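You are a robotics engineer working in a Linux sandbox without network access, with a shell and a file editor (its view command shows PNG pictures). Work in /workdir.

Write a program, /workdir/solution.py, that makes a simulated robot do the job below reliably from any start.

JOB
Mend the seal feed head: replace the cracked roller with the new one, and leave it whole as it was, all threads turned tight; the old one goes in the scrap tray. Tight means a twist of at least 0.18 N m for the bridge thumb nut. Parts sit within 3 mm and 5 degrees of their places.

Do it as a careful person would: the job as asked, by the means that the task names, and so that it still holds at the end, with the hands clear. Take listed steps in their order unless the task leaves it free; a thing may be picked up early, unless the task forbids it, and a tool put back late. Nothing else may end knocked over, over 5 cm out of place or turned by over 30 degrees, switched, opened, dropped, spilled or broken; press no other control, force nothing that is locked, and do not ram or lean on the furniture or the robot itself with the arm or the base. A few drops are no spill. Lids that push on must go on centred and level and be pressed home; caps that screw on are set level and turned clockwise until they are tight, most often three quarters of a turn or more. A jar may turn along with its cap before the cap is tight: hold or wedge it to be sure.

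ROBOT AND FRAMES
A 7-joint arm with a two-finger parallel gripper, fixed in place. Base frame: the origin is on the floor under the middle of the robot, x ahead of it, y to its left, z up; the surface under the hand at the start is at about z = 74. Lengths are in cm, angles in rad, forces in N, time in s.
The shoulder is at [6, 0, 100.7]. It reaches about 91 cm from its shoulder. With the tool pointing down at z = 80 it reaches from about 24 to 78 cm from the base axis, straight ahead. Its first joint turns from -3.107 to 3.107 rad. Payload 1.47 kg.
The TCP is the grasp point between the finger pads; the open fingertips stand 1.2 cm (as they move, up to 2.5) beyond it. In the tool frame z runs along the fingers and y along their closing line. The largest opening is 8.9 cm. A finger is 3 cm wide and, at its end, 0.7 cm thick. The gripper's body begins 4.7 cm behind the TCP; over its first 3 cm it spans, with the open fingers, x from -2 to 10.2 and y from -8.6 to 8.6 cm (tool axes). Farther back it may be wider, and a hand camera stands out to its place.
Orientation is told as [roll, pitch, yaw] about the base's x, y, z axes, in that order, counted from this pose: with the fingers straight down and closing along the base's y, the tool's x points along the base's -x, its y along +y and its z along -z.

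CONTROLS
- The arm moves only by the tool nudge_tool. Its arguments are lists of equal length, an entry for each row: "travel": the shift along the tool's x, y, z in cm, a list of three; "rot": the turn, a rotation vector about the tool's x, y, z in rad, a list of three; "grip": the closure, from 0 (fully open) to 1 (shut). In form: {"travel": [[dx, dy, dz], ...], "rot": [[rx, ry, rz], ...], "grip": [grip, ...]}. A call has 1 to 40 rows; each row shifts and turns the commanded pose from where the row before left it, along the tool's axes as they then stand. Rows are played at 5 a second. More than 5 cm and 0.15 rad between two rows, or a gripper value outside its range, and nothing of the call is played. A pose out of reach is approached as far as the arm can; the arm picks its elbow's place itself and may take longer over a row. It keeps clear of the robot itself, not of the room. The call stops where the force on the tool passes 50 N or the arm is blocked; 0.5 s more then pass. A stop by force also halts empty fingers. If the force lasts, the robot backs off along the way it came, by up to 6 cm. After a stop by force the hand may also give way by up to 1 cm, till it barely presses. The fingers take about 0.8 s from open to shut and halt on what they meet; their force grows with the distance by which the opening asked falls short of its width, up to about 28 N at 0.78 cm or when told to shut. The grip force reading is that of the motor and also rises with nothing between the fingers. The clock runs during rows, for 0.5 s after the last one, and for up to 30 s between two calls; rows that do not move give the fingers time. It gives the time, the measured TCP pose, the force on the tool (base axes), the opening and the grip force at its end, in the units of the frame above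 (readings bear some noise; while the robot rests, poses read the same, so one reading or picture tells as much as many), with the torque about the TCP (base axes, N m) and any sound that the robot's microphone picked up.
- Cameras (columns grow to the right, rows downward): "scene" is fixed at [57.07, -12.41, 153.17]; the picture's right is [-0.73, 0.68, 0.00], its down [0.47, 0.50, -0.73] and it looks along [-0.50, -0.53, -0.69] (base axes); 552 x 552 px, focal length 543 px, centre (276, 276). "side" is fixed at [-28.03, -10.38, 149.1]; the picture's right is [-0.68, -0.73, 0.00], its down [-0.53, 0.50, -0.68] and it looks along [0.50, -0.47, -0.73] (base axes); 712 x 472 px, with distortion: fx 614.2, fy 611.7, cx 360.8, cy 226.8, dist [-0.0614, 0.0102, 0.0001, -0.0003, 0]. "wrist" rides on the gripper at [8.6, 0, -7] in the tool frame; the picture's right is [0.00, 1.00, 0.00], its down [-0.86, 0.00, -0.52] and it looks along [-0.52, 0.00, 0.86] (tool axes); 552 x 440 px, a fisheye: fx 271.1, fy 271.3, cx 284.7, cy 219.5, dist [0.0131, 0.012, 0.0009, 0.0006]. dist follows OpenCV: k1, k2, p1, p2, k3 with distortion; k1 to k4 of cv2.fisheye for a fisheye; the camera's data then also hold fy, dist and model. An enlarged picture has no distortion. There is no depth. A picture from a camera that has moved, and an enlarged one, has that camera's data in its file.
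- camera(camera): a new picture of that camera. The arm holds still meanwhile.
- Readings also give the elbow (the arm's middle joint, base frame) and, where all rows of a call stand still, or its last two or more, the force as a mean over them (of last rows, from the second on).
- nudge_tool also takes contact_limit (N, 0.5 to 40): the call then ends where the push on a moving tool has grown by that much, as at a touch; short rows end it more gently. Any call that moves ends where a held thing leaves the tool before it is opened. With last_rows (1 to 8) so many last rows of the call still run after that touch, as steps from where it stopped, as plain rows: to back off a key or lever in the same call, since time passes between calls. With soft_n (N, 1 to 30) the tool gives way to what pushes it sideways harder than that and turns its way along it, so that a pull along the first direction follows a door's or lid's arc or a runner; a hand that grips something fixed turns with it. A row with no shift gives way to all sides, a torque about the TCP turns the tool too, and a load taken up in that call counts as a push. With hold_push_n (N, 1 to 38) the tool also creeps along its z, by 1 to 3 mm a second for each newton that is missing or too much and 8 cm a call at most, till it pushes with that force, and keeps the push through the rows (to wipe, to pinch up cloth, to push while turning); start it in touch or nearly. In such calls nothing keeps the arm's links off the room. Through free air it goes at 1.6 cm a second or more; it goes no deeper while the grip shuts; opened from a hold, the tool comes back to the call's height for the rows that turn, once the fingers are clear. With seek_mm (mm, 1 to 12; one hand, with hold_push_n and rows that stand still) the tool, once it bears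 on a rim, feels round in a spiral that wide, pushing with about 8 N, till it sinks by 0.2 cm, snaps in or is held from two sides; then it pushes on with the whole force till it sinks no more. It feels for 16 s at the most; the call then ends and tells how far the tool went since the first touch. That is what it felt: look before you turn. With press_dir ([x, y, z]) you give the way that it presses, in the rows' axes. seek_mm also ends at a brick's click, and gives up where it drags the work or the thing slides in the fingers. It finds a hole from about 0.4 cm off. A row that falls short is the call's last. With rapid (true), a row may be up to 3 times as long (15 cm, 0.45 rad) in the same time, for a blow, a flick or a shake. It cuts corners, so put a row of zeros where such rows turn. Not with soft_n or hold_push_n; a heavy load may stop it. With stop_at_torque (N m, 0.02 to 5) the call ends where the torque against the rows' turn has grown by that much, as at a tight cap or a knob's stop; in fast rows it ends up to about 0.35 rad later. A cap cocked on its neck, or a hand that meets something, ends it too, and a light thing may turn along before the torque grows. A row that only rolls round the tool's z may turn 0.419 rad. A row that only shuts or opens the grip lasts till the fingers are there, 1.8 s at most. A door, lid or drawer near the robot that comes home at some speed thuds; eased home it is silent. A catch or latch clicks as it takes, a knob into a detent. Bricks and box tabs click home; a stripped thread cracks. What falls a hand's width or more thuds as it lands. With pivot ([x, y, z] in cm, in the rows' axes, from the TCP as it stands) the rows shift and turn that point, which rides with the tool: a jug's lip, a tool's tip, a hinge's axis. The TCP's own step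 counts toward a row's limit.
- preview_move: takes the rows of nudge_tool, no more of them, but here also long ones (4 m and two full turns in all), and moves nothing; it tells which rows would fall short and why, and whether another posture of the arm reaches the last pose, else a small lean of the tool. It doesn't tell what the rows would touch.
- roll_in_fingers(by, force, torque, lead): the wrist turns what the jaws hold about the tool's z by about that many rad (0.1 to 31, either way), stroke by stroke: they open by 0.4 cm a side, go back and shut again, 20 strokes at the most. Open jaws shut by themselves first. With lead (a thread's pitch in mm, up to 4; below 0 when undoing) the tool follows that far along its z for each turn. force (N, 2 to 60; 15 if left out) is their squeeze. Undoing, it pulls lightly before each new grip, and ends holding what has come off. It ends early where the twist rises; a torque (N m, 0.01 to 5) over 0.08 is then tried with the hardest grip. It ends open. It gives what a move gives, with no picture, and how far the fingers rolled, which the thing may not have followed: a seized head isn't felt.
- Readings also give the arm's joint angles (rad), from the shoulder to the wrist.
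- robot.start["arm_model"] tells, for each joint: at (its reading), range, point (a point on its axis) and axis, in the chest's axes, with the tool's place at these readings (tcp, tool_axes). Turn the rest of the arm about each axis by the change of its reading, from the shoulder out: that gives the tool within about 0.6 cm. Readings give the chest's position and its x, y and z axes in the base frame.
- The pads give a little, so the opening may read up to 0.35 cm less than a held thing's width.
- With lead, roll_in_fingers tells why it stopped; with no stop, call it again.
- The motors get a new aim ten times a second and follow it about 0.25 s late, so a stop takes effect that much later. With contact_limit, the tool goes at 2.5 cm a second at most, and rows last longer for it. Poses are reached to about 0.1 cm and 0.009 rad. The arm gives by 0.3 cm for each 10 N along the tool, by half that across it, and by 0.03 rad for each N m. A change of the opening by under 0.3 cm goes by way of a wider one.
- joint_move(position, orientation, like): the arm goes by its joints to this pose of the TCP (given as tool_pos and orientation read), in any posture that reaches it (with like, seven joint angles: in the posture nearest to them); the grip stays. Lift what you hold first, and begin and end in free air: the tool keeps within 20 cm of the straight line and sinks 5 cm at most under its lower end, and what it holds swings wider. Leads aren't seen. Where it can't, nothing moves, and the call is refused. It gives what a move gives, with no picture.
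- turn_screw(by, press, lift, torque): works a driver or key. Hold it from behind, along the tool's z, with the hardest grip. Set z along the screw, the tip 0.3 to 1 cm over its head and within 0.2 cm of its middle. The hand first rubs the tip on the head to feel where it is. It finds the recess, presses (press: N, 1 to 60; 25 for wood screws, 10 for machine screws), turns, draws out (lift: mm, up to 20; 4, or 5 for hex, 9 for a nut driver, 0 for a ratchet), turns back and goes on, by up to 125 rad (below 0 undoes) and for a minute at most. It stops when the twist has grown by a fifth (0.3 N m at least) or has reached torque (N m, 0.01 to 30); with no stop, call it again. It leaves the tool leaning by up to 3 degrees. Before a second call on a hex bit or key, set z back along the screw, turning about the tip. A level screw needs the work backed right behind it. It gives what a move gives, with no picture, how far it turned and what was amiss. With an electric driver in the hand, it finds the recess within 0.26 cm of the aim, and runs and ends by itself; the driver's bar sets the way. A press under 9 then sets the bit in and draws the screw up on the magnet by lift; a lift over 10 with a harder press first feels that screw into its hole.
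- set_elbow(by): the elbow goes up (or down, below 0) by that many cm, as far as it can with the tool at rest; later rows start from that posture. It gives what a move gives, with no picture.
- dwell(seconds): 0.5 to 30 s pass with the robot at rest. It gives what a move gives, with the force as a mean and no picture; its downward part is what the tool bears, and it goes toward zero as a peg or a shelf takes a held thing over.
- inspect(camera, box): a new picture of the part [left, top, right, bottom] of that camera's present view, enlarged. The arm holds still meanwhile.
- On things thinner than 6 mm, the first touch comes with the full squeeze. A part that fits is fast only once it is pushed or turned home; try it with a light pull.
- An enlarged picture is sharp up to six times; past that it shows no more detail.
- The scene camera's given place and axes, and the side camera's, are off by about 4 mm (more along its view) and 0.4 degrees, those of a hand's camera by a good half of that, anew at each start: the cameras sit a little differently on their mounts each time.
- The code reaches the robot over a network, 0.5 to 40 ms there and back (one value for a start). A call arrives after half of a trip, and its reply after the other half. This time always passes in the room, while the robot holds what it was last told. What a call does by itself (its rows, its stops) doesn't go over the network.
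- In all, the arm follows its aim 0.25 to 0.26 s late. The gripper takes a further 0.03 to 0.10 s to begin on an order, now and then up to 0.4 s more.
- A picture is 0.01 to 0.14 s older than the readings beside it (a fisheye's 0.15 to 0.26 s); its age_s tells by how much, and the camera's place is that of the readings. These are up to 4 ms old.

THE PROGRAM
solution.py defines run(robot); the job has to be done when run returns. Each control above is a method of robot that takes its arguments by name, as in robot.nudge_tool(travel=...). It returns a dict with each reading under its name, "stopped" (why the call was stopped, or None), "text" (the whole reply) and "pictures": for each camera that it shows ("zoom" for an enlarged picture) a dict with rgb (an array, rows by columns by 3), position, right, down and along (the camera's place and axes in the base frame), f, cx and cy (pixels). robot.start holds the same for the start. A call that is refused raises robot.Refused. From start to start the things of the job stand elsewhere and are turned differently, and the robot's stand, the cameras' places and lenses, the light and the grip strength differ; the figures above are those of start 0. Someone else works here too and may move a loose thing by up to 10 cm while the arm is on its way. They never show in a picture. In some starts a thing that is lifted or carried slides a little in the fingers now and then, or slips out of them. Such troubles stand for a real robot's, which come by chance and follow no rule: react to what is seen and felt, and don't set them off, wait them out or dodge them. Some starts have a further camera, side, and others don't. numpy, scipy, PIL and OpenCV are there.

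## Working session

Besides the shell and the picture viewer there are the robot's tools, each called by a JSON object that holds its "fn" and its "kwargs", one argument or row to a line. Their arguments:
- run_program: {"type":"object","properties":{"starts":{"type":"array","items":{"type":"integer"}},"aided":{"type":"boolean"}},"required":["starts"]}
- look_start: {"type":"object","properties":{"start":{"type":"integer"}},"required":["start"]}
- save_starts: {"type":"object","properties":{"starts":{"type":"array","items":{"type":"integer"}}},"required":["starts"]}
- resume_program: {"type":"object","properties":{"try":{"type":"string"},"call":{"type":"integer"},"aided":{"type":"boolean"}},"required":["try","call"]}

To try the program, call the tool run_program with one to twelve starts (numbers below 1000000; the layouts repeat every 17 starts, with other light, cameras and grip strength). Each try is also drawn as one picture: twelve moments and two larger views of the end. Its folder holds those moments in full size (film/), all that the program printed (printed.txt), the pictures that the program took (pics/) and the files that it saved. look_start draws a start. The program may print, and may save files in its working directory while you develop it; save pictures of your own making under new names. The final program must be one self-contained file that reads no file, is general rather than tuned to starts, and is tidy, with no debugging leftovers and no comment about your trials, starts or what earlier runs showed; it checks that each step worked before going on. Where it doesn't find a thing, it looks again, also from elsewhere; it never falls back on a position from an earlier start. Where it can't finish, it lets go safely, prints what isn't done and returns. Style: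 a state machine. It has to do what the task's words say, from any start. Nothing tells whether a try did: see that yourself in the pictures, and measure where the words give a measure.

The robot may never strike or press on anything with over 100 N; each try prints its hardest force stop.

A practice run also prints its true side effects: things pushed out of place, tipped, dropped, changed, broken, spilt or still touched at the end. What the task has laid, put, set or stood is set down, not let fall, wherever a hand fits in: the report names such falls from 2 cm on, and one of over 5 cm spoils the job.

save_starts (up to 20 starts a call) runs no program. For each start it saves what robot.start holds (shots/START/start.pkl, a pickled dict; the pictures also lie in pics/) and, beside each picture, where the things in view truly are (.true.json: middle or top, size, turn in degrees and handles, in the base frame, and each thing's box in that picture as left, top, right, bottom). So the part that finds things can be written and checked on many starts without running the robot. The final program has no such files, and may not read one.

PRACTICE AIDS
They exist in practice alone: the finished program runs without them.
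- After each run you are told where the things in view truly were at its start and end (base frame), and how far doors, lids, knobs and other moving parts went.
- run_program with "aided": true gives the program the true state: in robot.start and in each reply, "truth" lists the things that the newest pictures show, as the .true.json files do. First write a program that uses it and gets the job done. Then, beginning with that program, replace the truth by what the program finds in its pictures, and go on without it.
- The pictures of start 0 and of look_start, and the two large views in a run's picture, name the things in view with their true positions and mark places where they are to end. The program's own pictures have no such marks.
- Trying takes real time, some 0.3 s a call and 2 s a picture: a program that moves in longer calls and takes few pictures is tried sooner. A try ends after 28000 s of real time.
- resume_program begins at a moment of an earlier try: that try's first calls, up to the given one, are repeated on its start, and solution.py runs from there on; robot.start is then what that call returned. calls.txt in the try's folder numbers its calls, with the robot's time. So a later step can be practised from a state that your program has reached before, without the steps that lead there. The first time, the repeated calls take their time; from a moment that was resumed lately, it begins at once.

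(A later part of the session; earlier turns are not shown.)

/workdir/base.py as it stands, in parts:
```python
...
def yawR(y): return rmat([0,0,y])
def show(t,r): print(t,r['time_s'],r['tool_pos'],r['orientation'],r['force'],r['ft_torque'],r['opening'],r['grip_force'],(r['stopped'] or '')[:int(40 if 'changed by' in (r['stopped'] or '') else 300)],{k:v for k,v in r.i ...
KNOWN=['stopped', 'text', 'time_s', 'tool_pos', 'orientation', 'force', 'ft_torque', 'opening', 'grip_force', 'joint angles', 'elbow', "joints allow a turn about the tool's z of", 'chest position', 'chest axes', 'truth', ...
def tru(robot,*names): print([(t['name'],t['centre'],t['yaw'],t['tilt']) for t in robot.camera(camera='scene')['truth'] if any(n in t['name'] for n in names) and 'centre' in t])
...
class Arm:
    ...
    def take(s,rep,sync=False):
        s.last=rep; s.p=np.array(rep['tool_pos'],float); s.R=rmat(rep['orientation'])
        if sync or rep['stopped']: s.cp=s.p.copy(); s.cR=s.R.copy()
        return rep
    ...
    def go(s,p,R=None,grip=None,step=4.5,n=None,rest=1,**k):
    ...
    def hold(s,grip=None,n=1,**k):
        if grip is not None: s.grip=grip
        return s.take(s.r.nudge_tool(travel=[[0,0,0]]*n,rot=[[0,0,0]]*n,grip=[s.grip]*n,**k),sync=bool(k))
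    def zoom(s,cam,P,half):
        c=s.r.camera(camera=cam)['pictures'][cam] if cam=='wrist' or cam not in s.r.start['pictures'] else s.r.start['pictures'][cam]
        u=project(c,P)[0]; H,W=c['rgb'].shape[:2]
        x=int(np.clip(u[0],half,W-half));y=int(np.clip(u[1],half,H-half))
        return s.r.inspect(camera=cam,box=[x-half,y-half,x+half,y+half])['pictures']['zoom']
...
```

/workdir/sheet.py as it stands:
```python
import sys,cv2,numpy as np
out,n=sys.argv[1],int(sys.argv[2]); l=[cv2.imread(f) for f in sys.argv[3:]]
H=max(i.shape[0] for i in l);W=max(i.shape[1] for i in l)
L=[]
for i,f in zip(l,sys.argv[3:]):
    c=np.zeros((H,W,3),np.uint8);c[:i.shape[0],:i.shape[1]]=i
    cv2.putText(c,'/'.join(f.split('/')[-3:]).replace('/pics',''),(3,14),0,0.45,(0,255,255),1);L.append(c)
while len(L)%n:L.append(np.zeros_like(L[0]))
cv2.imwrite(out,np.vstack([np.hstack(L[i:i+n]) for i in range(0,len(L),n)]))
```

```bash
cd /workdir; D=$(ls -d runs/* | tail -1); tail -1 $D/calls.txt; python3 sheet.py /tmp/s.png 4 $D/pics/*zoom.png; head -22 $D/printed.txt | cut -c1-250
```

```text
95 446.1 s inspect
go 4.5 [65.05, 7.7, 85.15] [-0.002, -0.002, 1.569] [-0.3, -0.4, -0.3] [0.02, 0.0, 0.01] 4.45 0.1  
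roll 71.1 [65.02, 7.84, 85.52] [-0.005, -0.001, 0.349] [-0.2, 0.3, 0.0] [0.01, 0.01, -0.03] 3.78 0.1  {'fingers rolled': -17.628, 'strokes': 6}
[-0.531, 0.717, 0.859, 1.621, -0.606, 1.084, -2.991]
roll 146.4 [65.03, 7.81, 85.89] [0.014, -0.009, 0.175] [0.4, 0.1, -0.6] [0.01, 0.02, -0.01] 3.78 0.0  {'fingers rolled': -15.533, 'strokes': 6}
[-0.408, 0.627, 0.668, 1.637, -0.422, 1.021, -2.929]
roll 177.3 [64.95, 7.79, 86.54] [0.005, -0.004, 0.176] [0.5, 0.0, -1.6] [0.01, 0.0, 0.0] 2.52 27.8 it has come off its thread and is still held {'fingers rolled': -6.283, 'strokes': 3}
[-0.386, 0.609, 0.644, 1.628, -0.403, 1.038, -2.937]
touch 190.8 [53.97, 8.0, 77.09] [0.004, -0.002, 1.571] [0.9, 0.1, 0.7] [0.0, -0.01, -0.02] 2.52 28.2 stopped in row 5: the force on the tool  {'stopped in row 5': "the force on the tool changed by as much as was asked; the commanded pose now lies on 
[('bridge thumb nut', [54.0, 8.1, 74.8], 90.0, 0), ('bridge thumb nut', [65.0, -7.8, 83.1], -90.0, 0)]
go 195.9 [64.93, -7.76, 85.01] [-0.002, -0.002, 1.572] [-0.1, -0.3, 0.7] [-0.02, 0.0, 0.0] 4.38 0.1  
roll 262.3 [65.09, -7.82, 85.31] [-0.007, 0.015, 0.0] [-0.3, 0.1, -0.6] [0.02, 0.0, -0.02] 3.76 0.0  {'fingers rolled': -17.279, 'strokes': 6}
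[-0.56, 0.614, 0.541, 1.613, -0.365, 1.03, -3.047]
roll 335.9 [65.02, -7.75, 85.57] [-0.01, -0.005, 0.009] [-0.4, -0.3, 0.1] [-0.03, 0.03, 0.0] 3.76 0.0  {'fingers rolled': -15.708, 'strokes': 6}
[-0.553, 0.59, 0.525, 1.642, -0.351, 0.998, -3.061]
roll 366.7 [64.97, -7.69, 86.16] [-0.009, -0.011, 0.007] [-0.4, -1.2, 0.1] [0.0, -0.02, 0.01] 2.47 27.9 it has come off its thread and is still held {'fingers rolled': -6.283, 'strokes': 3}
[-0.557, 0.576, 0.527, 1.648, -0.339, 1.0, -3.065]
touch 380.3 [53.99, -7.86, 76.8] [0.003, -0.004, 1.571] [0.6, 0.7, -0.4] [0.0, 0.02, 0.01] 2.47 28.5 stopped in row 7: the force on the tool  {'stopped in row 7': "the force on the tool changed by as much as was asked; the commanded pose now lies on 
[('bridge thumb nut', [54.0, 8.1, 74.8], 90.0, 0), ('bridge thumb nut', [53.9, -7.9, 74.8], 90.0, 0)]
go 385.8 [64.82, -0.02, 84.09] [0.0, 0.004, 1.571] [-0.6, 0.0, -0.6] [-0.02, 0.02, -0.02] 4.47 0.1  
grip 386.9 [64.92, 0.07, 84.13] [-0.003, 0.003, 1.571] [2.9, 0.0, -0.1] [0.05, -0.03, 0.04] 2.4 28.3  
lift 388.4 [64.95, -0.02, 84.82] [0.0, 0.004, 1.571] [1.8, 0.1, -0.7] [0.0, -0.04, 0.02] 2.4 28.8  
lift 390.0 [64.9, -0.03, 85.65] [-0.002, 0.004, 1.571] [2.3, 1.3, -1.0] [0.04, -0.04, -0.01] 2.4 27.7  
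```

View /tmp/s.png

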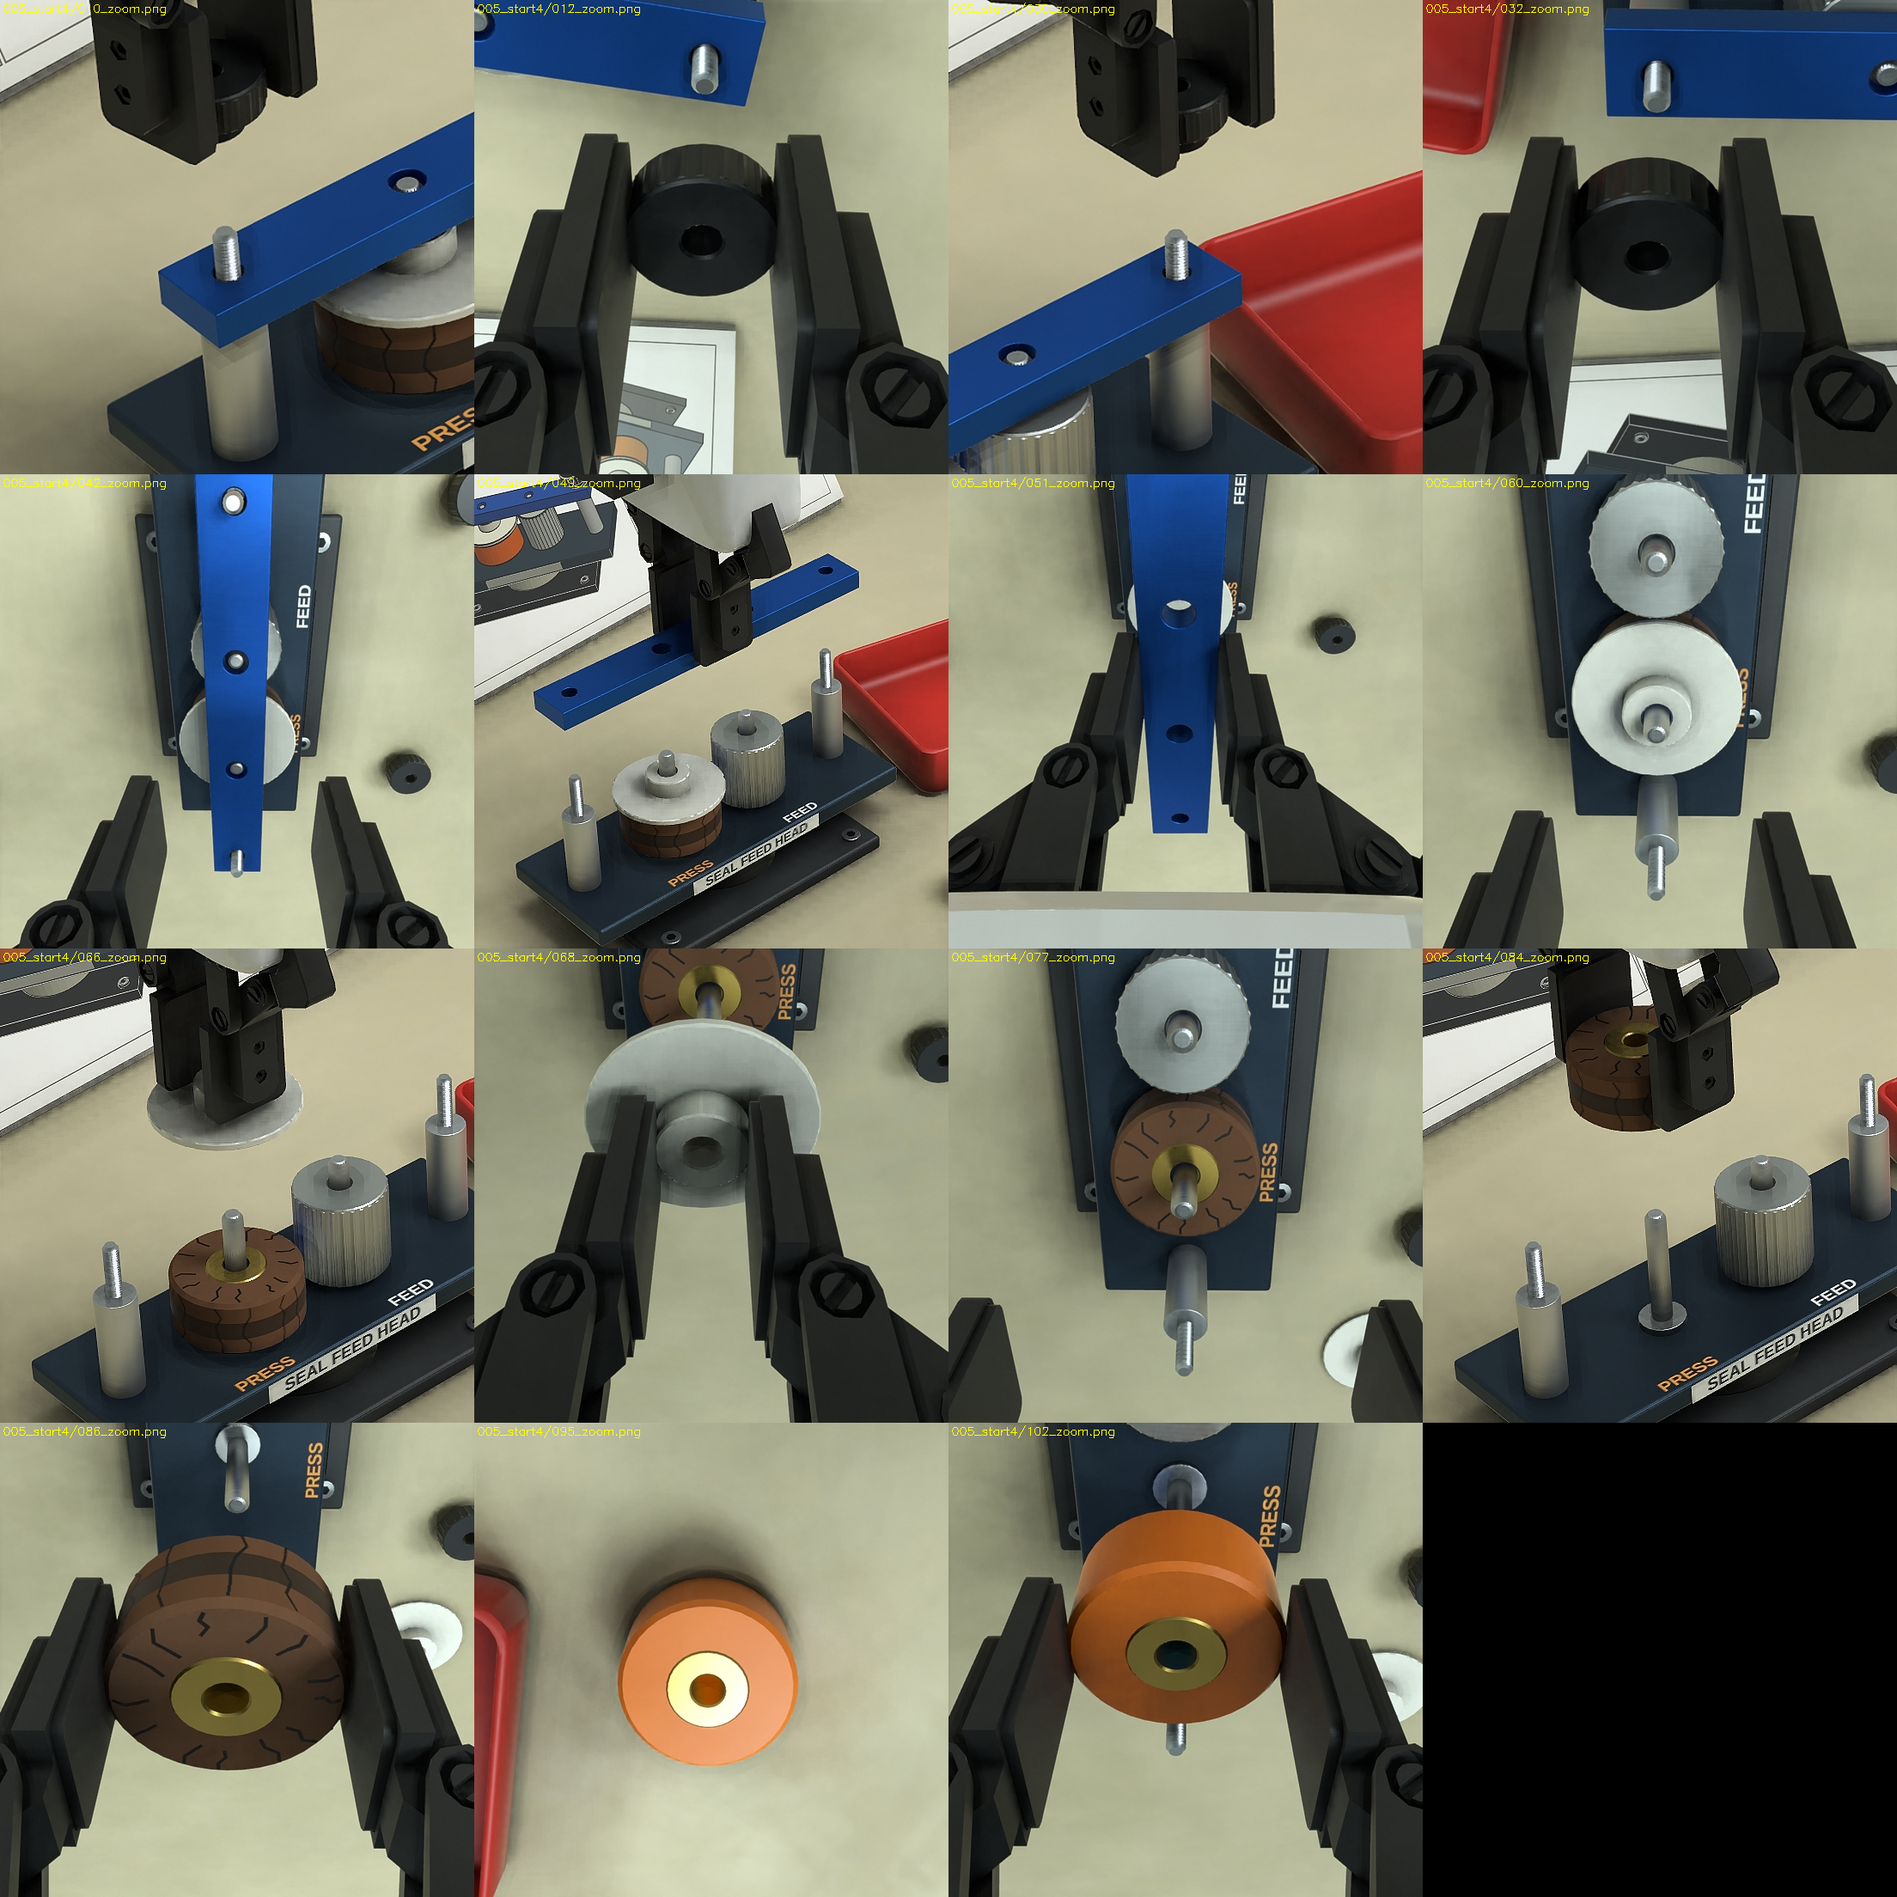

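```bash
cd /workdir; sed -i "s/{k:v for k,v in r.items() if k not in KNOWN} or ''/{k:v for k,v in r.items() if k not in KNOWN and 'stopped in' not in k} or ''/" base.py; cat base.py > solution.py; cat >> solution.py <<'E'
def run(robot):
    a=Arm(robot)
    R=yawR(math.pi/2)
    def T(n,i=0): return np.array([t for t in robot.camera(camera='scene')['truth'] if n in t['name']][i]['centre'])
    a.go([65,2.5,88],R)
    off=T('new roller')-a.p; print(off)
    a.go(np.array([65,2.5,84.0])-off)
    show('ins',a.go(np.array([65,2.5,78.0])-off,step=0.3,contact_limit=5,rest=0)); tru(robot,'new')
    a.hold(0.25); a.go([65,2.5,90]); tru(robot,'new')
    p=T('flange'); a.go([p[0],p[1],90],grip=0.6); a.go([p[0],p[1],77.1]); show('grip',a.hold(1)); a.go([p[0],p[1],90]); a.go([65,2.5,88])
    off=T('flange')-a.p; print(off)
    a.go(np.array([65.3,2.5,83.5])-off)
    show('ins off',a.go(np.array([65.3,2.5,80.0])-off,step=0.2,contact_limit=4,rest=0)); tru(robot,'flange')
    r=a.hold(n=5,hold_push_n=8,seek_mm=5); show('seek',r); print(r['text'][-300:]); tru(robot,'flange')
    show('ins',a.go([a.cp[0],a.cp[1],80.0-off[2]],step=0.2,contact_limit=5,rest=0)); tru(robot,'flange')
    a.hold(0.6); a.go([65,2.5,90]); tru(robot,'flange')
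    p=T('axle'); a.go([p[0],p[1],90],grip=0.55); a.go([p[0],p[1],76.75]); show('grip',a.hold(1)); a.go([p[0],p[1],90]); a.go([65,0,88])
    off=T('axle')-a.p; print(off)
    a.go(np.array([65,0,84.8])-off)
    show('ins',a.go(np.array([65,0,81.3])-off,step=0.2,contact_limit=6,rest=0)); tru(robot,'axle')
    a.hold(0.55); a.go([65,0,90]); tru(robot,'axle')
    for y,p in ((7.8,(54,8.1)),(-7.8,(53.9,-7.9))):
        a.go([p[0],p[1],90],grip=0.55); a.go([p[0],p[1],76.85]); show('grip',a.hold(1)); a.go([p[0],p[1],90]); a.go([65,y,88])
        off=min((T('nut',i)-a.p for i in range(2)),key=np.linalg.norm); print(off)
        a.go(np.array([65,y,84.9])-off)
        show('ins',a.go(np.array([65,y,83.0])-off,step=0.1,contact_limit=4,rest=0)); tru(robot,'nut')
        a.zoom('scene',[65,y,84],40)
        for i in range(4):
            r=a.take(robot.roll_in_fingers(by=31,force=30,lead=1.0,torque=0.25),True); show('roll',r); tru(robot,'nut')
            if r['stopped']: break
        print(r['text'])
        a.grip=0.55
        a.go([65,y,90]); a.go([65,y,90],R)
E
```

```text
(no output)
```

{"fn": "resume_program", "kwargs": {
  "try": "005_start4",
  "call": 95,
  "aided": true
}}

```text
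start 4: the program ran to its end; ended at 696 s after 74 calls; force stops 0; side effects: none; picture: runs/006_start4/film.png
truly, at the start (base frame, cm): new roller middle [66.6, -32.3, 75.2], turned -12.0 degrees; knurled feed roller middle [65.0, -2.5, 79.3], turned -90.0 degrees; guide flange middle [65.0, 2.5, 80.5], turned -90.0 degrees; axle bridge middle [65.0, 0.0, 81.8], turned -90.0 degrees; bridge thumb nut middle [65.0, 7.8, 83.1], turned -90.0 degrees; bridge thumb nut middle [65.0, -7.8, 83.1], turned -90.0 degrees; cracked roller middle [65.0, 2.5, 78.7], turned -90.0 degrees; scrap top [65.1, -19.3, 74.4], turned 77.0 degrees; scrap tray middle [65.1, -19.3, 75.5], turned 77.0 degrees
truly, at the end (base frame, cm): new roller middle [65.0, 2.6, 78.7], turned -102.0 degrees; knurled feed roller middle [65.0, -2.5, 79.3], turned -90.0 degrees; guide flange middle [65.0, 2.5, 80.5], turned -90.0 degrees; axle bridge middle [65.0, 0.0, 81.8], turned -90.0 degrees; bridge thumb nut middle [79.7, 11.3, 74.8], turned 43.0 degrees; bridge thumb nut middle [65.0, -7.8, 83.1], turned 63.0 degrees; cracked roller middle [65.0, -19.0, 75.6], turned -13.0 degrees; scrap top [65.1, -19.1, 74.4], turned 78.0 degrees; scrap tray middle [65.1, -19.1, 75.5], turned 78.0 degrees; leaflet middle [95.7, -7.4, 87.3], turned -84.0 degrees
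('bridge thumb nut', [65.1, 7.8, 84.3], 90.0, 0), ('bridge thumb nut', [54.0, -7.8, 74.8], 90.0, 0)]
roll 519.3 [65.18, 7.52, 87.08] [0.006, 0.004, 3.138] [-0.4, 0.5, -0.2] [-0.02, 0.01, 0.0] 0.0 22.5 the grip shut on nothing {'heard': 'thud', 'fingers rolled': 1.571, 'strokes': 2}
[('bridge thumb nut', [79.7, 11.3, 74.8], 43.0, 0), ('bridge thumb nut', [54.0, -7.8, 74.8], 90.0, 0)]
time_s: 519.3
tool_pos: [65.18, 7.52, 87.08]
orientation: [0.006, 0.004, 3.138]
force: [-0.4, 0.5, -0.2]
mean force: [-0.03, 0.2, 0.11]
ft_torque: [-0.02, 0.01, 0.0]
opening: 0.0
grip_force: 22.5
joint angles: [0.094, 0.513, 0.042, 1.628, -0.031, 0.998, 0.152]
elbow: [24.75, 1.95, 123.58]
chest position: [-0.02, -0.01, 100.7]
chest axes: [[1.0, 0.0, 0.0], [0.0, 1.0, 0.0], [0.0, 0.0, 1.0]]
heard: thud
fingers rolled: 1.571
strokes: 2
stopped: the grip shut on nothing
grip 527.6 [53.86, -8.01, 77.05] [0.002, 0.0, 1.569] [0.0, -0.1, 0.2] [-0.02, 0.0, -0.02] 2.5 27.7  
[-0.01  0.25 -2.29]
ins 534.5 [65.02, -7.99, 85.96] [0.004, 0.0, 1.569] [0.3, 0.7, -0.1] [0.01, 0.06, 0.01] 2.5 27.7 stopped in row 13: the force on the tool 
[('bridge thumb nut', [79.7, 11.3, 74.8], 43.0, 0), ('bridge thumb nut', [65.0, -7.8, 83.7], 90.0, 0)]
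roll 597.1 [65.04, -7.78, 85.72] [0.0, -0.007, -0.176] [0.5, -0.5, 0.7] [0.01, 0.03, -0.02] 3.81 0.0  {'fingers rolled': 17.453, 'strokes': 7}
[('bridge thumb nut', [79.7, 11.3, 74.8], 43.0, 0), ('bridge thumb nut', [65.0, -7.8, 83.4], 170.0, 0)]
roll 658.1 [65.01, -7.74, 85.51] [-0.014, -0.005, -0.183] [-1.0, -0.3, -0.8] [-0.01, -0.01, 0.03] 3.81 0.1  {'fingers rolled': 15.708, 'strokes': 6}
[('bridge thumb nut', [79.7, 11.3, 74.8], 43.0, 0), ('bridge thumb nut', [65.0, -7.8, 83.2], -11.0, 0)]
roll 693.2 [64.98, -7.7, 85.35] [0.007, 0.014, 2.17] [0.3, 0.5, -0.5] [0.01, 0.01, -0.02] 3.77 0.1 the twist at the wrist rose to the torque asked for {'fingers rolled': 4.538, 'strokes': 4}
[('bridge thumb nut', [79.7, 11.3, 74.8], 43.0, 0), ('bridge thumb nut', [65.0, -7.8, 83.1], 63.0, 0)]
time_s: 693.2
tool_pos: [64.98, -7.7, 85.35]
orientation: [0.007, 0.014, 2.17]
force: [0.3, 0.5, -0.5]
mean force: [-0.12, 0.2, 0.05]
ft_torque: [0.01, 0.01, -0.02]
opening: 3.77
grip_force: 0.1
joint angles: [0.031, 0.536, -0.188, 1.655, 0.098, 0.956, 0.784]
elbow: [25.25, -0.33, 123.14]
chest position: [-0.02, -0.01, 100.7]
chest axes: [[1.0, 0.0, 0.0], [0.0, 1.0, 0.0], [0.0, 0.0, 1.0]]
fingers rolled: 4.538
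strokes: 4
stopped: the twist at the wrist rose to the torque asked for
```

```bash
cd /workdir; D=$(ls -d runs/* | tail -1); grep -v -e '^chest' -e '^elbow' $D/printed.txt | head -42| cut -c1-330
```

```text
[ 0.01 -0.37 -1.08]
ins 454.9 [65.04, 2.92, 79.85] [0.0, 0.004, 1.567] [-0.4, 0.2, 0.4] [-0.01, 0.01, -0.03] 4.95 27.7 stopped in row 20: the force on the tool 
[('new roller', [65.0, 2.6, 78.7], -102.0, 1)]
[('new roller', [65.0, 2.6, 78.7], -102.0, 0)]
grip 461.5 [54.93, 15.88, 76.95] [0.0, 0.004, 1.567] [0.4, -0.9, -0.1] [-0.01, -0.01, 0.03] 2.09 27.8  
[ 0.    0.14 -2.32]
ins off 467.1 [65.18, 2.4, 85.09] [0.002, 0.004, 1.567] [-0.7, -0.6, 0.8] [0.04, 0.01, -0.01] 2.09 27.9 stopped in row 5: the force on the tool  
[('guide flange', [65.2, 2.5, 82.7], -90.0, 0)]
seek 470.7 [65.04, 2.38, 82.83] [-0.001, 0.004, 1.566] [-0.2, 0.3, 1.0] [0.01, 0.02, 0.05] 2.09 27.9 stopped in row 5: it sank and bears again, or is held from two sides; the commanded pose is now the measured one {'the tool went since the first touch': [-0.15, -0.03, -2.22]}
ool's z of: [1.92, -5.236]
the tool went since the first touch: [-0.15, -0.03, -2.22]
stopped in row 5: it sank and bears again, or is held from two sides; the commanded pose is now the measured one
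[('guide flange', [65.0, 2.5, 80.5], -90.0, 0)]
ins 471.9 [65.05, 2.37, 82.83] [-0.003, 0.004, 1.565] [-0.4, -0.5, 0.6] [-0.01, 0.03, -0.02] 2.09 27.9 stopped in row 3: the force on the tool  
[('guide flange', [65.0, 2.5, 80.5], -90.0, 0)]
[('guide flange', [65.0, 2.5, 80.5], -90.0, 0)]
grip 478.1 [48.11, -0.15, 76.78] [-0.002, 0.004, 1.565] [0.1, 1.0, -0.4] [0.06, -0.03, 0.01] 2.42 27.5  
[ 0.05  0.17 -2.26]
ins 486.1 [65.04, -0.19, 84.07] [-0.003, 0.002, 1.567] [-1.8, -0.1, 4.2] [-0.14, 0.1, -0.1] 2.42 28.2  
[('axle bridge', [65.1, 0.0, 81.8], -90.0, 0)]
[('axle bridge', [65.0, 0.0, 81.8], -90.0, 0)]
grip 492.9 [53.91, 7.97, 76.95] [-0.002, 0.002, 1.565] [0.2, 0.4, -0.1] [-0.02, -0.03, -0.04] 2.45 28.0  
[-0.06  0.16 -2.17]
ins 499.9 [65.1, 7.66, 86.4] [0.0, 0.002, 1.566] [-0.6, -0.3, 0.7] [0.07, 0.02, -0.02] 2.45 28.1 stopped in row 14: the force on the tool 
[('bridge thumb nut', [65.1, 7.8, 84.3], 90.0, 0), ('bridge thumb nut', [54.0, -7.8, 74.8], 90.0, 0)]
roll 519.3 [65.18, 7.52, 87.08] [0.006, 0.004, 3.138] [-0.4, 0.5, -0.2] [-0.02, 0.01, 0.0] 0.0 22.5 the grip shut on nothing {'heard': 'thud', 'fingers rolled': 1.571, 'strokes': 2}
[('bridge thumb nut', [79.7, 11.3, 74.8], 43.0, 0), ('bridge thumb nut', [54.0, -7.8, 74.8], 90.0, 0)]
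time_s: 519.3
tool_pos: [65.18, 7.52, 87.08]
orientation: [0.006, 0.004, 3.138]
force: [-0.4, 0.5, -0.2]
mean force: [-0.03, 0.2, 0.11]
ft_torque: [-0.02, 0.01, 0.0]
opening: 0.0
grip_force: 22.5
joint angles: [0.094, 0.513, 0.042, 1.628, -0.031, 0.998, 0.152]
heard: thud
fingers rolled: 1.571
strokes: 2
stopped: the grip shut on nothing
grip 527.6 [53.86, -8.01, 77.05] [0.002, 0.0, 1.569] [0.0, -0.1, 0.2] [-0.02, 0.0, -0.02] 2.5 27.7  
[-0.01  0.25 -2.29]
```

```bash
cd /workdir; for d in runs/00[3456]*; do echo $d; stat -c '%y %n' $d $d/solution.py $d/printed.txt; done; stat -c '%y %n' solution.py; grep -n "" runs/005_start4/calls.txt | sed -n 1,12p; sed -n 95,135p runs/006_start4/calls.txt | tr '\n' ';'
```

```text
runs/003_start4
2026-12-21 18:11:18.244918051 +0000 runs/003_start4
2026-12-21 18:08:57.028264618 +0000 runs/003_start4/solution.py
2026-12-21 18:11:00.084917182 +0000 runs/003_start4/printed.txt
runs/004_start4
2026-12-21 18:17:25.184935610 +0000 runs/004_start4
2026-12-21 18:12:25.822652157 +0000 runs/004_start4/solution.py
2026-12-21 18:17:10.312934899 +0000 runs/004_start4/printed.txt
runs/005_start4
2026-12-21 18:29:32.472467648 +0000 runs/005_start4
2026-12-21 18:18:54.664738689 +0000 runs/005_start4/solution.py
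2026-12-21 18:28:53.751846392 +0000 runs/005_start4/printed.txt
runs/006_start4
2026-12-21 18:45:11.382293692 +0000 runs/006_start4
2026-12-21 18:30:35.358497420 +0000 runs/006_start4/solution.py
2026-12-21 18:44:28.146291623 +0000 runs/006_start4/printed.txt
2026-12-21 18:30:02.477153793 +0000 solution.py
1:1 3.2 s nudge_tool
2:2 4.5 s nudge_tool
3:3 71.1 s roll_in_fingers
4:4 146.4 s roll_in_fingers
5:5 177.3 s roll_in_fingers
6:6 178.6 s nudge_tool
7:7 178.6 s inspect
8:8 178.7 s camera
9:9 178.7 s inspect
10:10 186.5 s nudge_tool
11:11 187.8 s nudge_tool
12:12 189.2 s nudge_tool
95 448.4 s inspect;96 449.4 s nudge_tool;97 449.4 s camera;98 450.4 s nudge_tool;99 454.9 s nudge_tool;100 454.9 s camera;101 456.1 s nudge_tool;102 457.4 s nudge_tool;103 457.4 s camera;104 457.5 s camera;105 459.0 s nudge_tool;106 460.4 s nudge_tool;107 461.5 s nudge_tool;108 462.8 s nudge_tool;109 464.5 s nudge_tool;110 464.5 s camera;111 465.5 s nudge_tool;112 467.1 s nudge_tool;113 467.1 s camera;114 470.7 s nudge_tool;115 470.8 s camera;116 471.9 s nudge_tool;117 472.0 s camera;118 472.9 s nudge_tool;119 474.1 s nudge_tool;120 474.1 s camera;121 474.1 s camera;122 475.7 s nudge_tool;123 477.0 s nudge_tool;124 478.1 s nudge_tool;125 479.5 s nudge_tool;126 481.0 s nudge_tool;127 481.0 s camera;128 482.0 s nudge_tool;129 486.1 s nudge_tool;130 486.1 s camera;131 487.7 s nudge_tool;132 488.9 s nudge_tool;133 488.9 s camera;134 490.4 s nudge_tool;135 491.8 s nudge_tool;
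```

```bash
mkdir -p /workdir/dev; cd /workdir; cat > dev/motion.py <<'E'
import math

import cv2
import numpy as np
from scipy.optimize import least_squares
from scipy.spatial.transform import Rotation

UP = np.array([0.0, 0.0, 1.0])
TOOL_DOWN = np.diag([-1.0, 1.0, -1.0])
FULL_OPENING = 8.9


def wrap(angle):
    return (angle + math.pi) % (2 * math.pi) - math.pi


def heading(angle):
    return np.array([math.cos(angle), math.sin(angle), 0.0])


def at(point, z):
    return np.array([point[0], point[1], z], float)


def gap(a, b):
    return math.hypot(a[0] - b[0], a[1] - b[1])


def tool_axes(angles):
    return Rotation.from_euler("xyz", angles).as_matrix() @ TOOL_DOWN


def tool_angles(axes):
    return Rotation.from_matrix(axes @ TOOL_DOWN).as_euler("xyz")


def upright(yaw):
    return tool_axes([0.0, 0.0, yaw])


def tip_reach(opening):
    return float(np.interp(opening, [0, 1.8, 2.7, 3.6, 4.4, 5.3, 6.2, 7.6, 8.9],
                           [2.45, 2.54, 2.52, 2.47, 2.40, 2.25, 2.07, 1.70, 1.25]))


def closure(opening):
    return float(np.clip(1 - opening / FULL_OPENING, 0, 1))


class Arm:
    def __init__(self, robot):
        self.robot = robot
        self.read(robot.start, 1.0)
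        self.grip = closure(self.opening)
        joints = np.array(robot.start["arm_model"]["point"])
        self.shoulder = np.array(robot.start["chest position"]) + joints[1]
        self.span = np.linalg.norm(joints[3] - joints[1]) + np.linalg.norm(joints[5] - joints[3])

    def read(self, reply, trust):
        self.reply = reply
        self.pos = np.array(reply["tool_pos"], float)
        self.axes = tool_axes(reply["orientation"])
        self.opening = reply["opening"]
        self.joints = reply["joint angles"]
        if trust >= 1 or reply["stopped"] or np.linalg.norm(self.pos - self.aim) > 0.5:
            self.aim, self.aim_axes = self.pos.copy(), self.axes.copy()
        else:
            self.aim = self.aim + trust * (self.pos - self.aim)
            lag = Rotation.from_matrix(self.aim_axes.T @ self.axes).as_rotvec()
            share = 1.0 if np.linalg.norm(lag) > 0.04 else trust / 2
            self.aim_axes = self.aim_axes @ Rotation.from_rotvec(share * lag).as_matrix()
        return reply

    def bearing(self, point):
        return math.atan2(point[1] - self.shoulder[1], point[0] - self.shoulder[0])

    def wrist_angle(self, point, axes):
        return wrap(self.bearing(point) + math.pi - tool_angles(axes)[2])

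    def slack(self, point, axes):
        to_shoulder = self.shoulder - (point - 24.7 * axes[:, 2])
        along = to_shoulder @ axes[:, 2]
        across = math.sqrt(max(to_shoulder @ to_shoulder - along ** 2, 0.0))
        return self.span - math.hypot(along, across - 7.6)

    def rows(self, travel, rot, grips=None, trust=0.5, **options):
        grips = [self.grip] * len(travel) if grips is None else grips
        self.grip = grips[-1]
        for shift, turn in zip(travel, rot):
            self.aim = self.aim + self.aim_axes @ np.array(shift, float)
            self.aim_axes = self.aim_axes @ Rotation.from_rotvec(turn).as_matrix()
        reply = self.robot.nudge_tool(travel=[[float(v) for v in row] for row in travel],
                                      rot=[[float(v) for v in row] for row in rot],
                                      grip=[float(g) for g in grips], **options)
        return self.read(reply, trust)

    def line(self, point, axes=None, step=4.5, rest=1, trust=0.5, **options):
        axes = self.aim_axes if axes is None else axes
        shift = np.array(point, float) - self.aim
        first = tool_angles(self.aim_axes)
        turn = tool_angles(axes) - first
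        turn[2] = wrap(turn[2])
        wrist = self.joints[6] + wrap(self.bearing(point) - self.bearing(self.aim)) - turn[2]
        if abs(wrist) > 3.3 and abs(turn[2]) > 0.05:
            turn[2] += math.copysign(2 * math.pi, wrist)
        count = max(1, math.ceil(np.linalg.norm(shift) / step), math.ceil(np.abs(turn).sum() / 0.145))
        travel, rot, before = [], [], self.aim_axes
        for i in range(count):
            after = tool_axes(first + turn * (i + 1) / count)
            travel.append(before.T @ shift / count)
            rot.append(Rotation.from_matrix(before.T @ after).as_rotvec())
            before = after
        travel += [np.zeros(3)] * rest
        rot += [np.zeros(3)] * rest
        for i in range(0, len(travel), 40):
            last = i + 40 >= len(travel)
            reply = self.rows(travel[i:i + 40], rot[i:i + 40], trust=trust if last else 0.0, **options)
            if reply["stopped"]:
                break
        return reply

    def settle(self, point, axes=None, within=0.07):
        axes = self.aim_axes if axes is None else axes
        for _ in range(4):
            self.line(point, axes)
            if gap(self.pos, point) < within and abs(self.pos[2] - point[2]) < 0.15:
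                break

    def set_grip(self, grip):
        return self.rows([np.zeros(3)], [np.zeros(3)], [grip], trust=0.0)
E
cat > dev/aided1.py <<'E'
def project(c,P):
    d=np.atleast_2d(P)-c['position']; x=d@c['right'];y=d@c['down'];z=d@c['along']
    a=x/z;b=y/z; fy=c.get('fy',c['f'])
    if c.get('model')=='fisheye':
        r=np.hypot(x,y)+1e-9; t=np.arctan2(r,z); k=c['dist']; td=t*(1+k[0]*t**2+k[1]*t**4+k[2]*t**6+k[3]*t**8); a=x/r*td;b=y/r*td
    return np.stack([c['cx']+c['f']*a,c['cy']+fy*b],-1)
KNOWN=['stopped', 'text', 'time_s', 'tool_pos', 'orientation', 'force', 'ft_torque', 'opening', 'grip_force', 'joint angles', 'elbow', "joints allow a turn about the tool's z of", 'chest position', 'chest axes', 'truth', 'pictures','mean force']
def show(t,r): print(t,r['time_s'],r['tool_pos'],r['orientation'],r['force'],r['ft_torque'],r['opening'],r['grip_force'],(r['stopped'] or '')[:int(40 if 'changed by' in (r['stopped'] or '') else 200)],{k:v for k,v in r.items() if k not in KNOWN and 'stopped in' not in k} or '')
import pickle
def boxd(P,c,yaw,h,z0,z1):
    d=P-at(c,(z0+z1)/2); u=heading(yaw); v=heading(yaw+math.pi/2)
    q=np.abs(np.stack([d@u,d@v,d[:,2]],1))-[h[0],h[1],(z1-z0)/2]
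    return np.linalg.norm(np.maximum(q,0),axis=1)+np.minimum(q.max(1),0)
def hand(w):
    t=tip_reach(w); P=[]
    for s in (-1,1):
        for x in (-1.5,0,1.5):
            for y,z in ((0,t),(0.9,t),(1.6,t-1.3),(1.8,t-3),(2.8,t-4.5),(4.2,-4.7)): P.append([x,s*(w/2+y),z])
    for x in (-2.2,2.2,5,8,10.2):
        for y in (-2,2): P.append([x,y,-4.7]); P.append([x,y,-9])
    return np.array(P)
def run(robot):
    a=Arm(robot); W={}; log=[]
    def upd(tr):
        nuts=[]
        for t in tr:
            if 'centre' in t:
                if 'nut' in t['name']: nuts.append(t)
                else: W[t['name']]=t
            elif t['name']=='scrap': W['scrap tray']=dict(centre=t['top'],yaw=t['yaw'])
        W['nuts']=nuts
    upd(robot.start['truth'])
    wc=robot.start['pictures']['wrist']
    mp=a.axes.T@(wc['position']-a.pos); mR={k:a.axes.T@wc[k] for k in ('right','down','along')}
    def snap(tag,P=None,half=90):
        if P is None: r=robot.camera(camera='wrist'); pic=r['pictures']['wrist']
        else:
            c=dict(wc); c['position']=a.pos+a.axes@mp; c.update({k:a.axes@v for k,v in mR.items()})
            u=project(c,P)[0]; x=int(np.clip(u[0],half,552-half)); y=int(np.clip(u[1],half,440-half))
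            r=robot.inspect(camera='wrist',box=[x-half,y-half,x+half,y+half]); pic=r['pictures']['zoom']
        upd(r['truth']); log.append((tag,pic,a.pos,a.axes,r['truth'],a.opening)); pickle.dump(log,open('log.pkl','wb'))
    def scene(tag):
        r=robot.camera(camera='scene'); upd(r['truth']); log.append((tag,r['pictures']['scene'],a.pos,a.axes,r['truth'],a.opening))
    def thing(n,near):
        if n=='nut': return min(W['nuts'],key=lambda t:np.linalg.norm(t['centre']-near))
        return W[n]
    o=np.array(W['axle bridge']['centre']); hy=math.radians(W['axle bridge']['yaw']); u=np.array(W['cracked roller']['centre'])-o; u=heading(math.atan2(u[1],u[0]))
    hy=math.atan2(u[1],u[0])
    yaw=min((hy,hy+math.pi),key=lambda y:abs(a.wrist_angle(o,upright(y)))); R=upright(yaw)
    n=heading(hy+math.pi/2)
    H=88.5
    def go(p,R=None):
        r=a.line(p,R)
        if r['stopped'] or np.linalg.norm(a.pos-p)>0.5: show('OFF',r); print(p)
    def clear(P,skip=()):
        d=[boxd(P,o,hy,(10.3,5.2),60,77.5).min(),boxd(P,o,hy,(9.2,2.9),60,84).min()]
        t=W['scrap tray']
        if 'tray' not in skip: d.append(boxd(P,t['centre'],math.radians(t['yaw']),(7,5.5),60,77).min())
        if 'new' not in skip: d.append(boxd(P,W['new roller']['centre'],0,(2.5,2.5),60,76.4).min())
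        for k,(c,h) in parked.items():
            if k not in skip: d.append(boxd(P,c,hy,h,60,75.6).min())
        # leaflet side
        d.append((15+0.5*(P[:,2]-74)+(P-o)@n).min())
        return min(d)
    parked={}
    def spot(name,h):
        best=None
        for s in np.arange(-20,21,2.):
            for t in np.arange(-14,26,2.):
                c=at(o+s*u+t*n,76.7)
                if a.slack(at(c,H),R)<1.5: continue
                P=np.vstack([c+hand(5)@R.T]+[at(c+i*h[0]*u+j*h[1]*n,74) for i in (-1,-.5,0,.5,1) for j in (-1,1)])
                d=clear(P); sc=min(d,3.5)*10-gap(c,o)
                if best is None or sc>best[0]: best=(sc,c)
        parked[name]=(best[1],h); return best[1]
    def held(name,tag):
        snap(tag,a.pos+a.axes@[0,0,2.0],95); t=thing(name,a.pos); off=np.array(t['centre'])-a.pos
        print(' held',tag,np.round(a.axes.T@off,2),t['tilt'],a.opening); return off
    def put(c,zt,w):
        go(at(c,H)); a.line(at(c,zt+1.0)); show('touch',a.line(at(c,zt-0.8),step=0.2,rest=0,contact_limit=3))
        a.set_grip(closure(w)); go(at(c,H))
    def roll(by,row=0.4):
        k=max(1,math.ceil(abs(by)/row)); return [np.zeros(3)]*k,[[0,0,by/k]]*k
    def stroke(by,**opt):
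        t,r=roll(-by); a.rows(t,r,[closure(3.9)]*len(t),trust=0.0)
    go(at(a.pos,max(a.pos[2],105)))
    a.grip=0
    mid=at(o,97)
    while a.slack(mid,R)<1: mid=mid-heading(a.bearing(o))
    q=at(mid,105)
    while a.slack(q,R)<1: q=q-heading(a.bearing(o))
    go(q,R); snap('over'); scene('scene1'); go(mid,R); snap('over2'); snap('over2z',at(o,82),130)
    b=a.bearing(o)
    for k,(q7,z) in enumerate(((-2.4,90),(-0.8,88),(0.8,90),(2.4,88))):
        Rk=upright(b+math.pi-q7); go(at(o,z),Rk); snap('cal%d'%k,at(o,82.3),100)
    print('joints',a.joints)
    studs=[o+7.8*u,o-7.8*u]
    def wrist_to(q,grip=None):
        t,r=roll(q-a.joints[6]); return t,r
    for i,s in enumerate(studs):
        a.grip=closure(4.2); go(at(s,H),R); a.settle(at(s,85.1),R)
        tot=0
        for k in range(10):
            t,r=roll(2.6-a.joints[6]); a.rows([np.zeros(3)]+t+[np.zeros(3)],[np.zeros(3)]+r+[np.zeros(3)],[closure(4.0)]*(len(t)+2),trust=0.3)
            e=a.pos.copy()
            a.line(at(s,85.1+min(tot/62.8,0.6)))
            t,r=roll(-5.2); rep=a.rows([np.zeros(3)]+t+[np.zeros(3)],[np.zeros(3)]+r+[np.zeros(3)],[1]*(len(t)+2),trust=0); tot+=5.2
            show('  un %d'%k,rep)
            if k>=5:
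                z=a.pos[2]; rep=a.line(a.aim+[0,0,0.45],step=0.1,rest=0,contact_limit=4); show('  pull',rep)
                if not rep['stopped'] and rep['force'][2]>-3: break
        print('joints',a.joints)
        go(at(s,H)); go(at(s,H),R); held('nut','nut_up%d'%i)
        c=spot('nut%d'%i,(1.3,1.3)); go(at(c,H)); held('nut','nut_over%d'%i); put(c,76.9,4.2)
    a.grip=closure(4.0); go(at(o,H),R); snap('studs',at(o,82.3),130); a.settle(at(o,84.0),R); show('grip',a.set_grip(1)); a.line(at(o,86.5),step=0.5); go(at(o,H)); held('axle bridge','bridge_up')
    c=spot('bridge',(9,1.2)); go(at(c,H)); held('axle bridge','bridge_over'); put(c,76.7,4.0)
    ax=o+2.5*u
    a.grip=closure(3.6); go(at(ax,H),R); snap('flange_on',at(ax,80),110); a.settle(at(ax,82.95),R); show('grip',a.set_grip(1)); a.line(at(ax,86),step=0.5); go(at(ax,H)); held('guide flange','flange_up')
    c=spot('flange',(2.8,2.8)); go(at(c,H)); held('guide flange','flange_over'); put(c,77.1,3.6)
    a.grip=closure(6.6); go(at(ax,H),R); snap('old_on',at(ax,80),110); a.settle(at(ax,80.3),R); show('grip',a.set_grip(1)); a.line(at(ax,85.5),step=0.8); go(at(ax,H)); held('cracked roller','old_up')
    scene('scene2')
    t=W['scrap tray']; c=np.array(t['centre']); ty=math.radians(t['yaw'])
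    Rt=min((upright(ty+math.pi/2),upright(ty-math.pi/2)),key=lambda X:abs(a.wrist_angle(c,X)))
    go(at(c,H),Rt); snap('tray'); held('cracked roller','old_over'); c=np.array(W['scrap tray']['centre']); put(c,77.2,6.4); snap('tray_after')
    scene('scene3')
    def pick(name,key,w,zt,near,yaws=None):
        for attempt in range(3):
            t=thing(name,near); c=np.array(t['centre'],float); best=None
            ys=np.arange(0,2*math.pi,0.2) if key!='bridge' else [math.radians(t['yaw']),math.radians(t['yaw'])+math.pi]
            for y in ys:
                for tilt in (0,0.15,0.3,0.45):
                    Rg=upright(y)@Rotation.from_rotvec([0,tilt,0]).as_matrix(); p=at(c,zt)
                    if a.slack(at(c,H if tilt==0 else 82),Rg)<0.8 or abs(a.wrist_angle(c,Rg))>2.7: continue
                    sc=min(clear(p+hand(w)@Rg.T,(key,)),2.0)-4*tilt-0.1*abs(wrap(y-yaw))
                    if best is None or sc>best[0]: best=(sc,Rg,tilt)
            _,Rg,tilt=best; a.grip=closure(w)
            q=at(c,H)
            while a.slack(q,Rg)<0.8: q=q-heading(a.bearing(c))
            go(q,Rg); snap(key+'_wide'); go(at(c,82),Rg); snap(key+'_near',c,90)
            t=thing(name,c)
            if gap(t['centre'],c)<0.3: break
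            print('MOVED',key,c,t); near=np.array(t['centre']); go(q,Rg)
        print('pick',key,t,best[0],tilt)
        a.settle(at(c,zt+2.6),Rg); show('down',a.line(at(c,zt+0.8*tilt),step=0.5,contact_limit=5)); show('grip',a.set_grip(1)); go(at(c,82)); held(name,key+'_lifted'); go(q)
        parked.pop(key,None)
        return tilt
    def mount(name,key,c,zc,rise,w):
        go(at(c,H),R); off=held(name,key+'_above')
        a.settle(at(c,zc+rise+0.6)-off,R); off=held(name,key+'_close'); a.settle(at(c,zc+rise+0.4)-off,R)
        show('ins',a.line(at(c,zc-0.5)-off,step=0.2,contact_limit=4,rest=0))
        if a.pos[2]+off[2]>zc+0.3:
            show('seek',a.rows([np.zeros(3)]*5,[np.zeros(3)]*5,trust=1,hold_push_n=6,seek_mm=4))
            show('ins',a.line(at(a.aim,zc-0.5-off[2]),step=0.2,contact_limit=4,rest=0))
        held(name,key+'_in'); print('   ->',thing(name,a.pos))
        if w: a.set_grip(closure(w)); go(at(c,H)); snap(key+'_done',at(c,zc),110)
        return a.pos[2]+off[2]-zc
    tilt=pick('new roller','new',7.0,76.7,None)
    if tilt:
        c=spot('new',(2.5,2.5)); put(c,77.0,6.6); snap('reparked'); pick('new roller','new',7.0,76.7,None)
    mount('new roller','new',ax,78.7,4.8,6.4)
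    pick('guide flange','flange',3.8,77.0,None); mount('guide flange','flange',ax,80.5,2.4,3.6)
    pick('axle bridge','bridge',4.2,76.72,None); mount('axle bridge','bridge',o,81.8,2.3,4.0)
    for i,s in enumerate(studs):
        pick('nut','nut%d'%i,4.2,76.85,parked['nut%d'%i][0])
        if mount('nut','nut%d'%i,s,83.7,0.7,0)>0.3: print('NOT ON'); return
        t,r=roll(2.6-a.joints[6],0.3); show('first',a.rows(t,r,trust=1,hold_push_n=3,stop_at_torque=0.12)); z=a.pos[2]; tot=0
        show('pull',a.line(a.aim+[0,0,0.3],step=0.06,rest=0,contact_limit=3))
        z=85.65
        for k in range(8):
            t,r=roll(-2.6-a.joints[6]); a.rows([np.zeros(3)]+t+[np.zeros(3)],[np.zeros(3)]+r+[np.zeros(3)],[closure(4.0)]*(len(t)+2),trust=0.3)
            a.line(at(s,max(85.1,z-tot/62.8))); a.set_grip(closure(2.1))
            t,r=roll(5.2); rep=a.rows(t+[np.zeros(3)],r+[np.zeros(3)],trust=0,stop_at_torque=0.12); tot+=5.2
            show('  on %d'%k,rep)
            if rep['stopped']: break
        t,r=roll(-1.5-a.joints[6]); a.rows([np.zeros(3)]+t+[np.zeros(3)],[np.zeros(3)]+r+[np.zeros(3)],[closure(4.0)]*(len(t)+2),trust=0.3)
        a.line(at(s,85.1))
        for k in range(3):
            rep=a.read(robot.roll_in_fingers(by=12,force=25,lead=1.0,torque=0.25),1); show('roll',rep)
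            if rep['stopped']: break
        a.set_grip(1); show('hold',a.reply)
        for k in range(2):
            t,r=roll(0.2,0.02); show('check',a.rows(t,r,trust=1,stop_at_torque=0.22)); a.set_grip(closure(4.0)); a.set_grip(1)
        a.set_grip(closure(4.0)); go(at(s,H)); snap('nut_done',at(s,83),100); print(thing('nut',a.pos))
    go(at(o,92),R); snap('end'); scene('scene_end'); pickle.dump(log,open('log.pkl','wb'))
E
cat dev/motion.py dev/aided1.py > solution.py; python3 -c "import solution"
```

```text
(no output)
```

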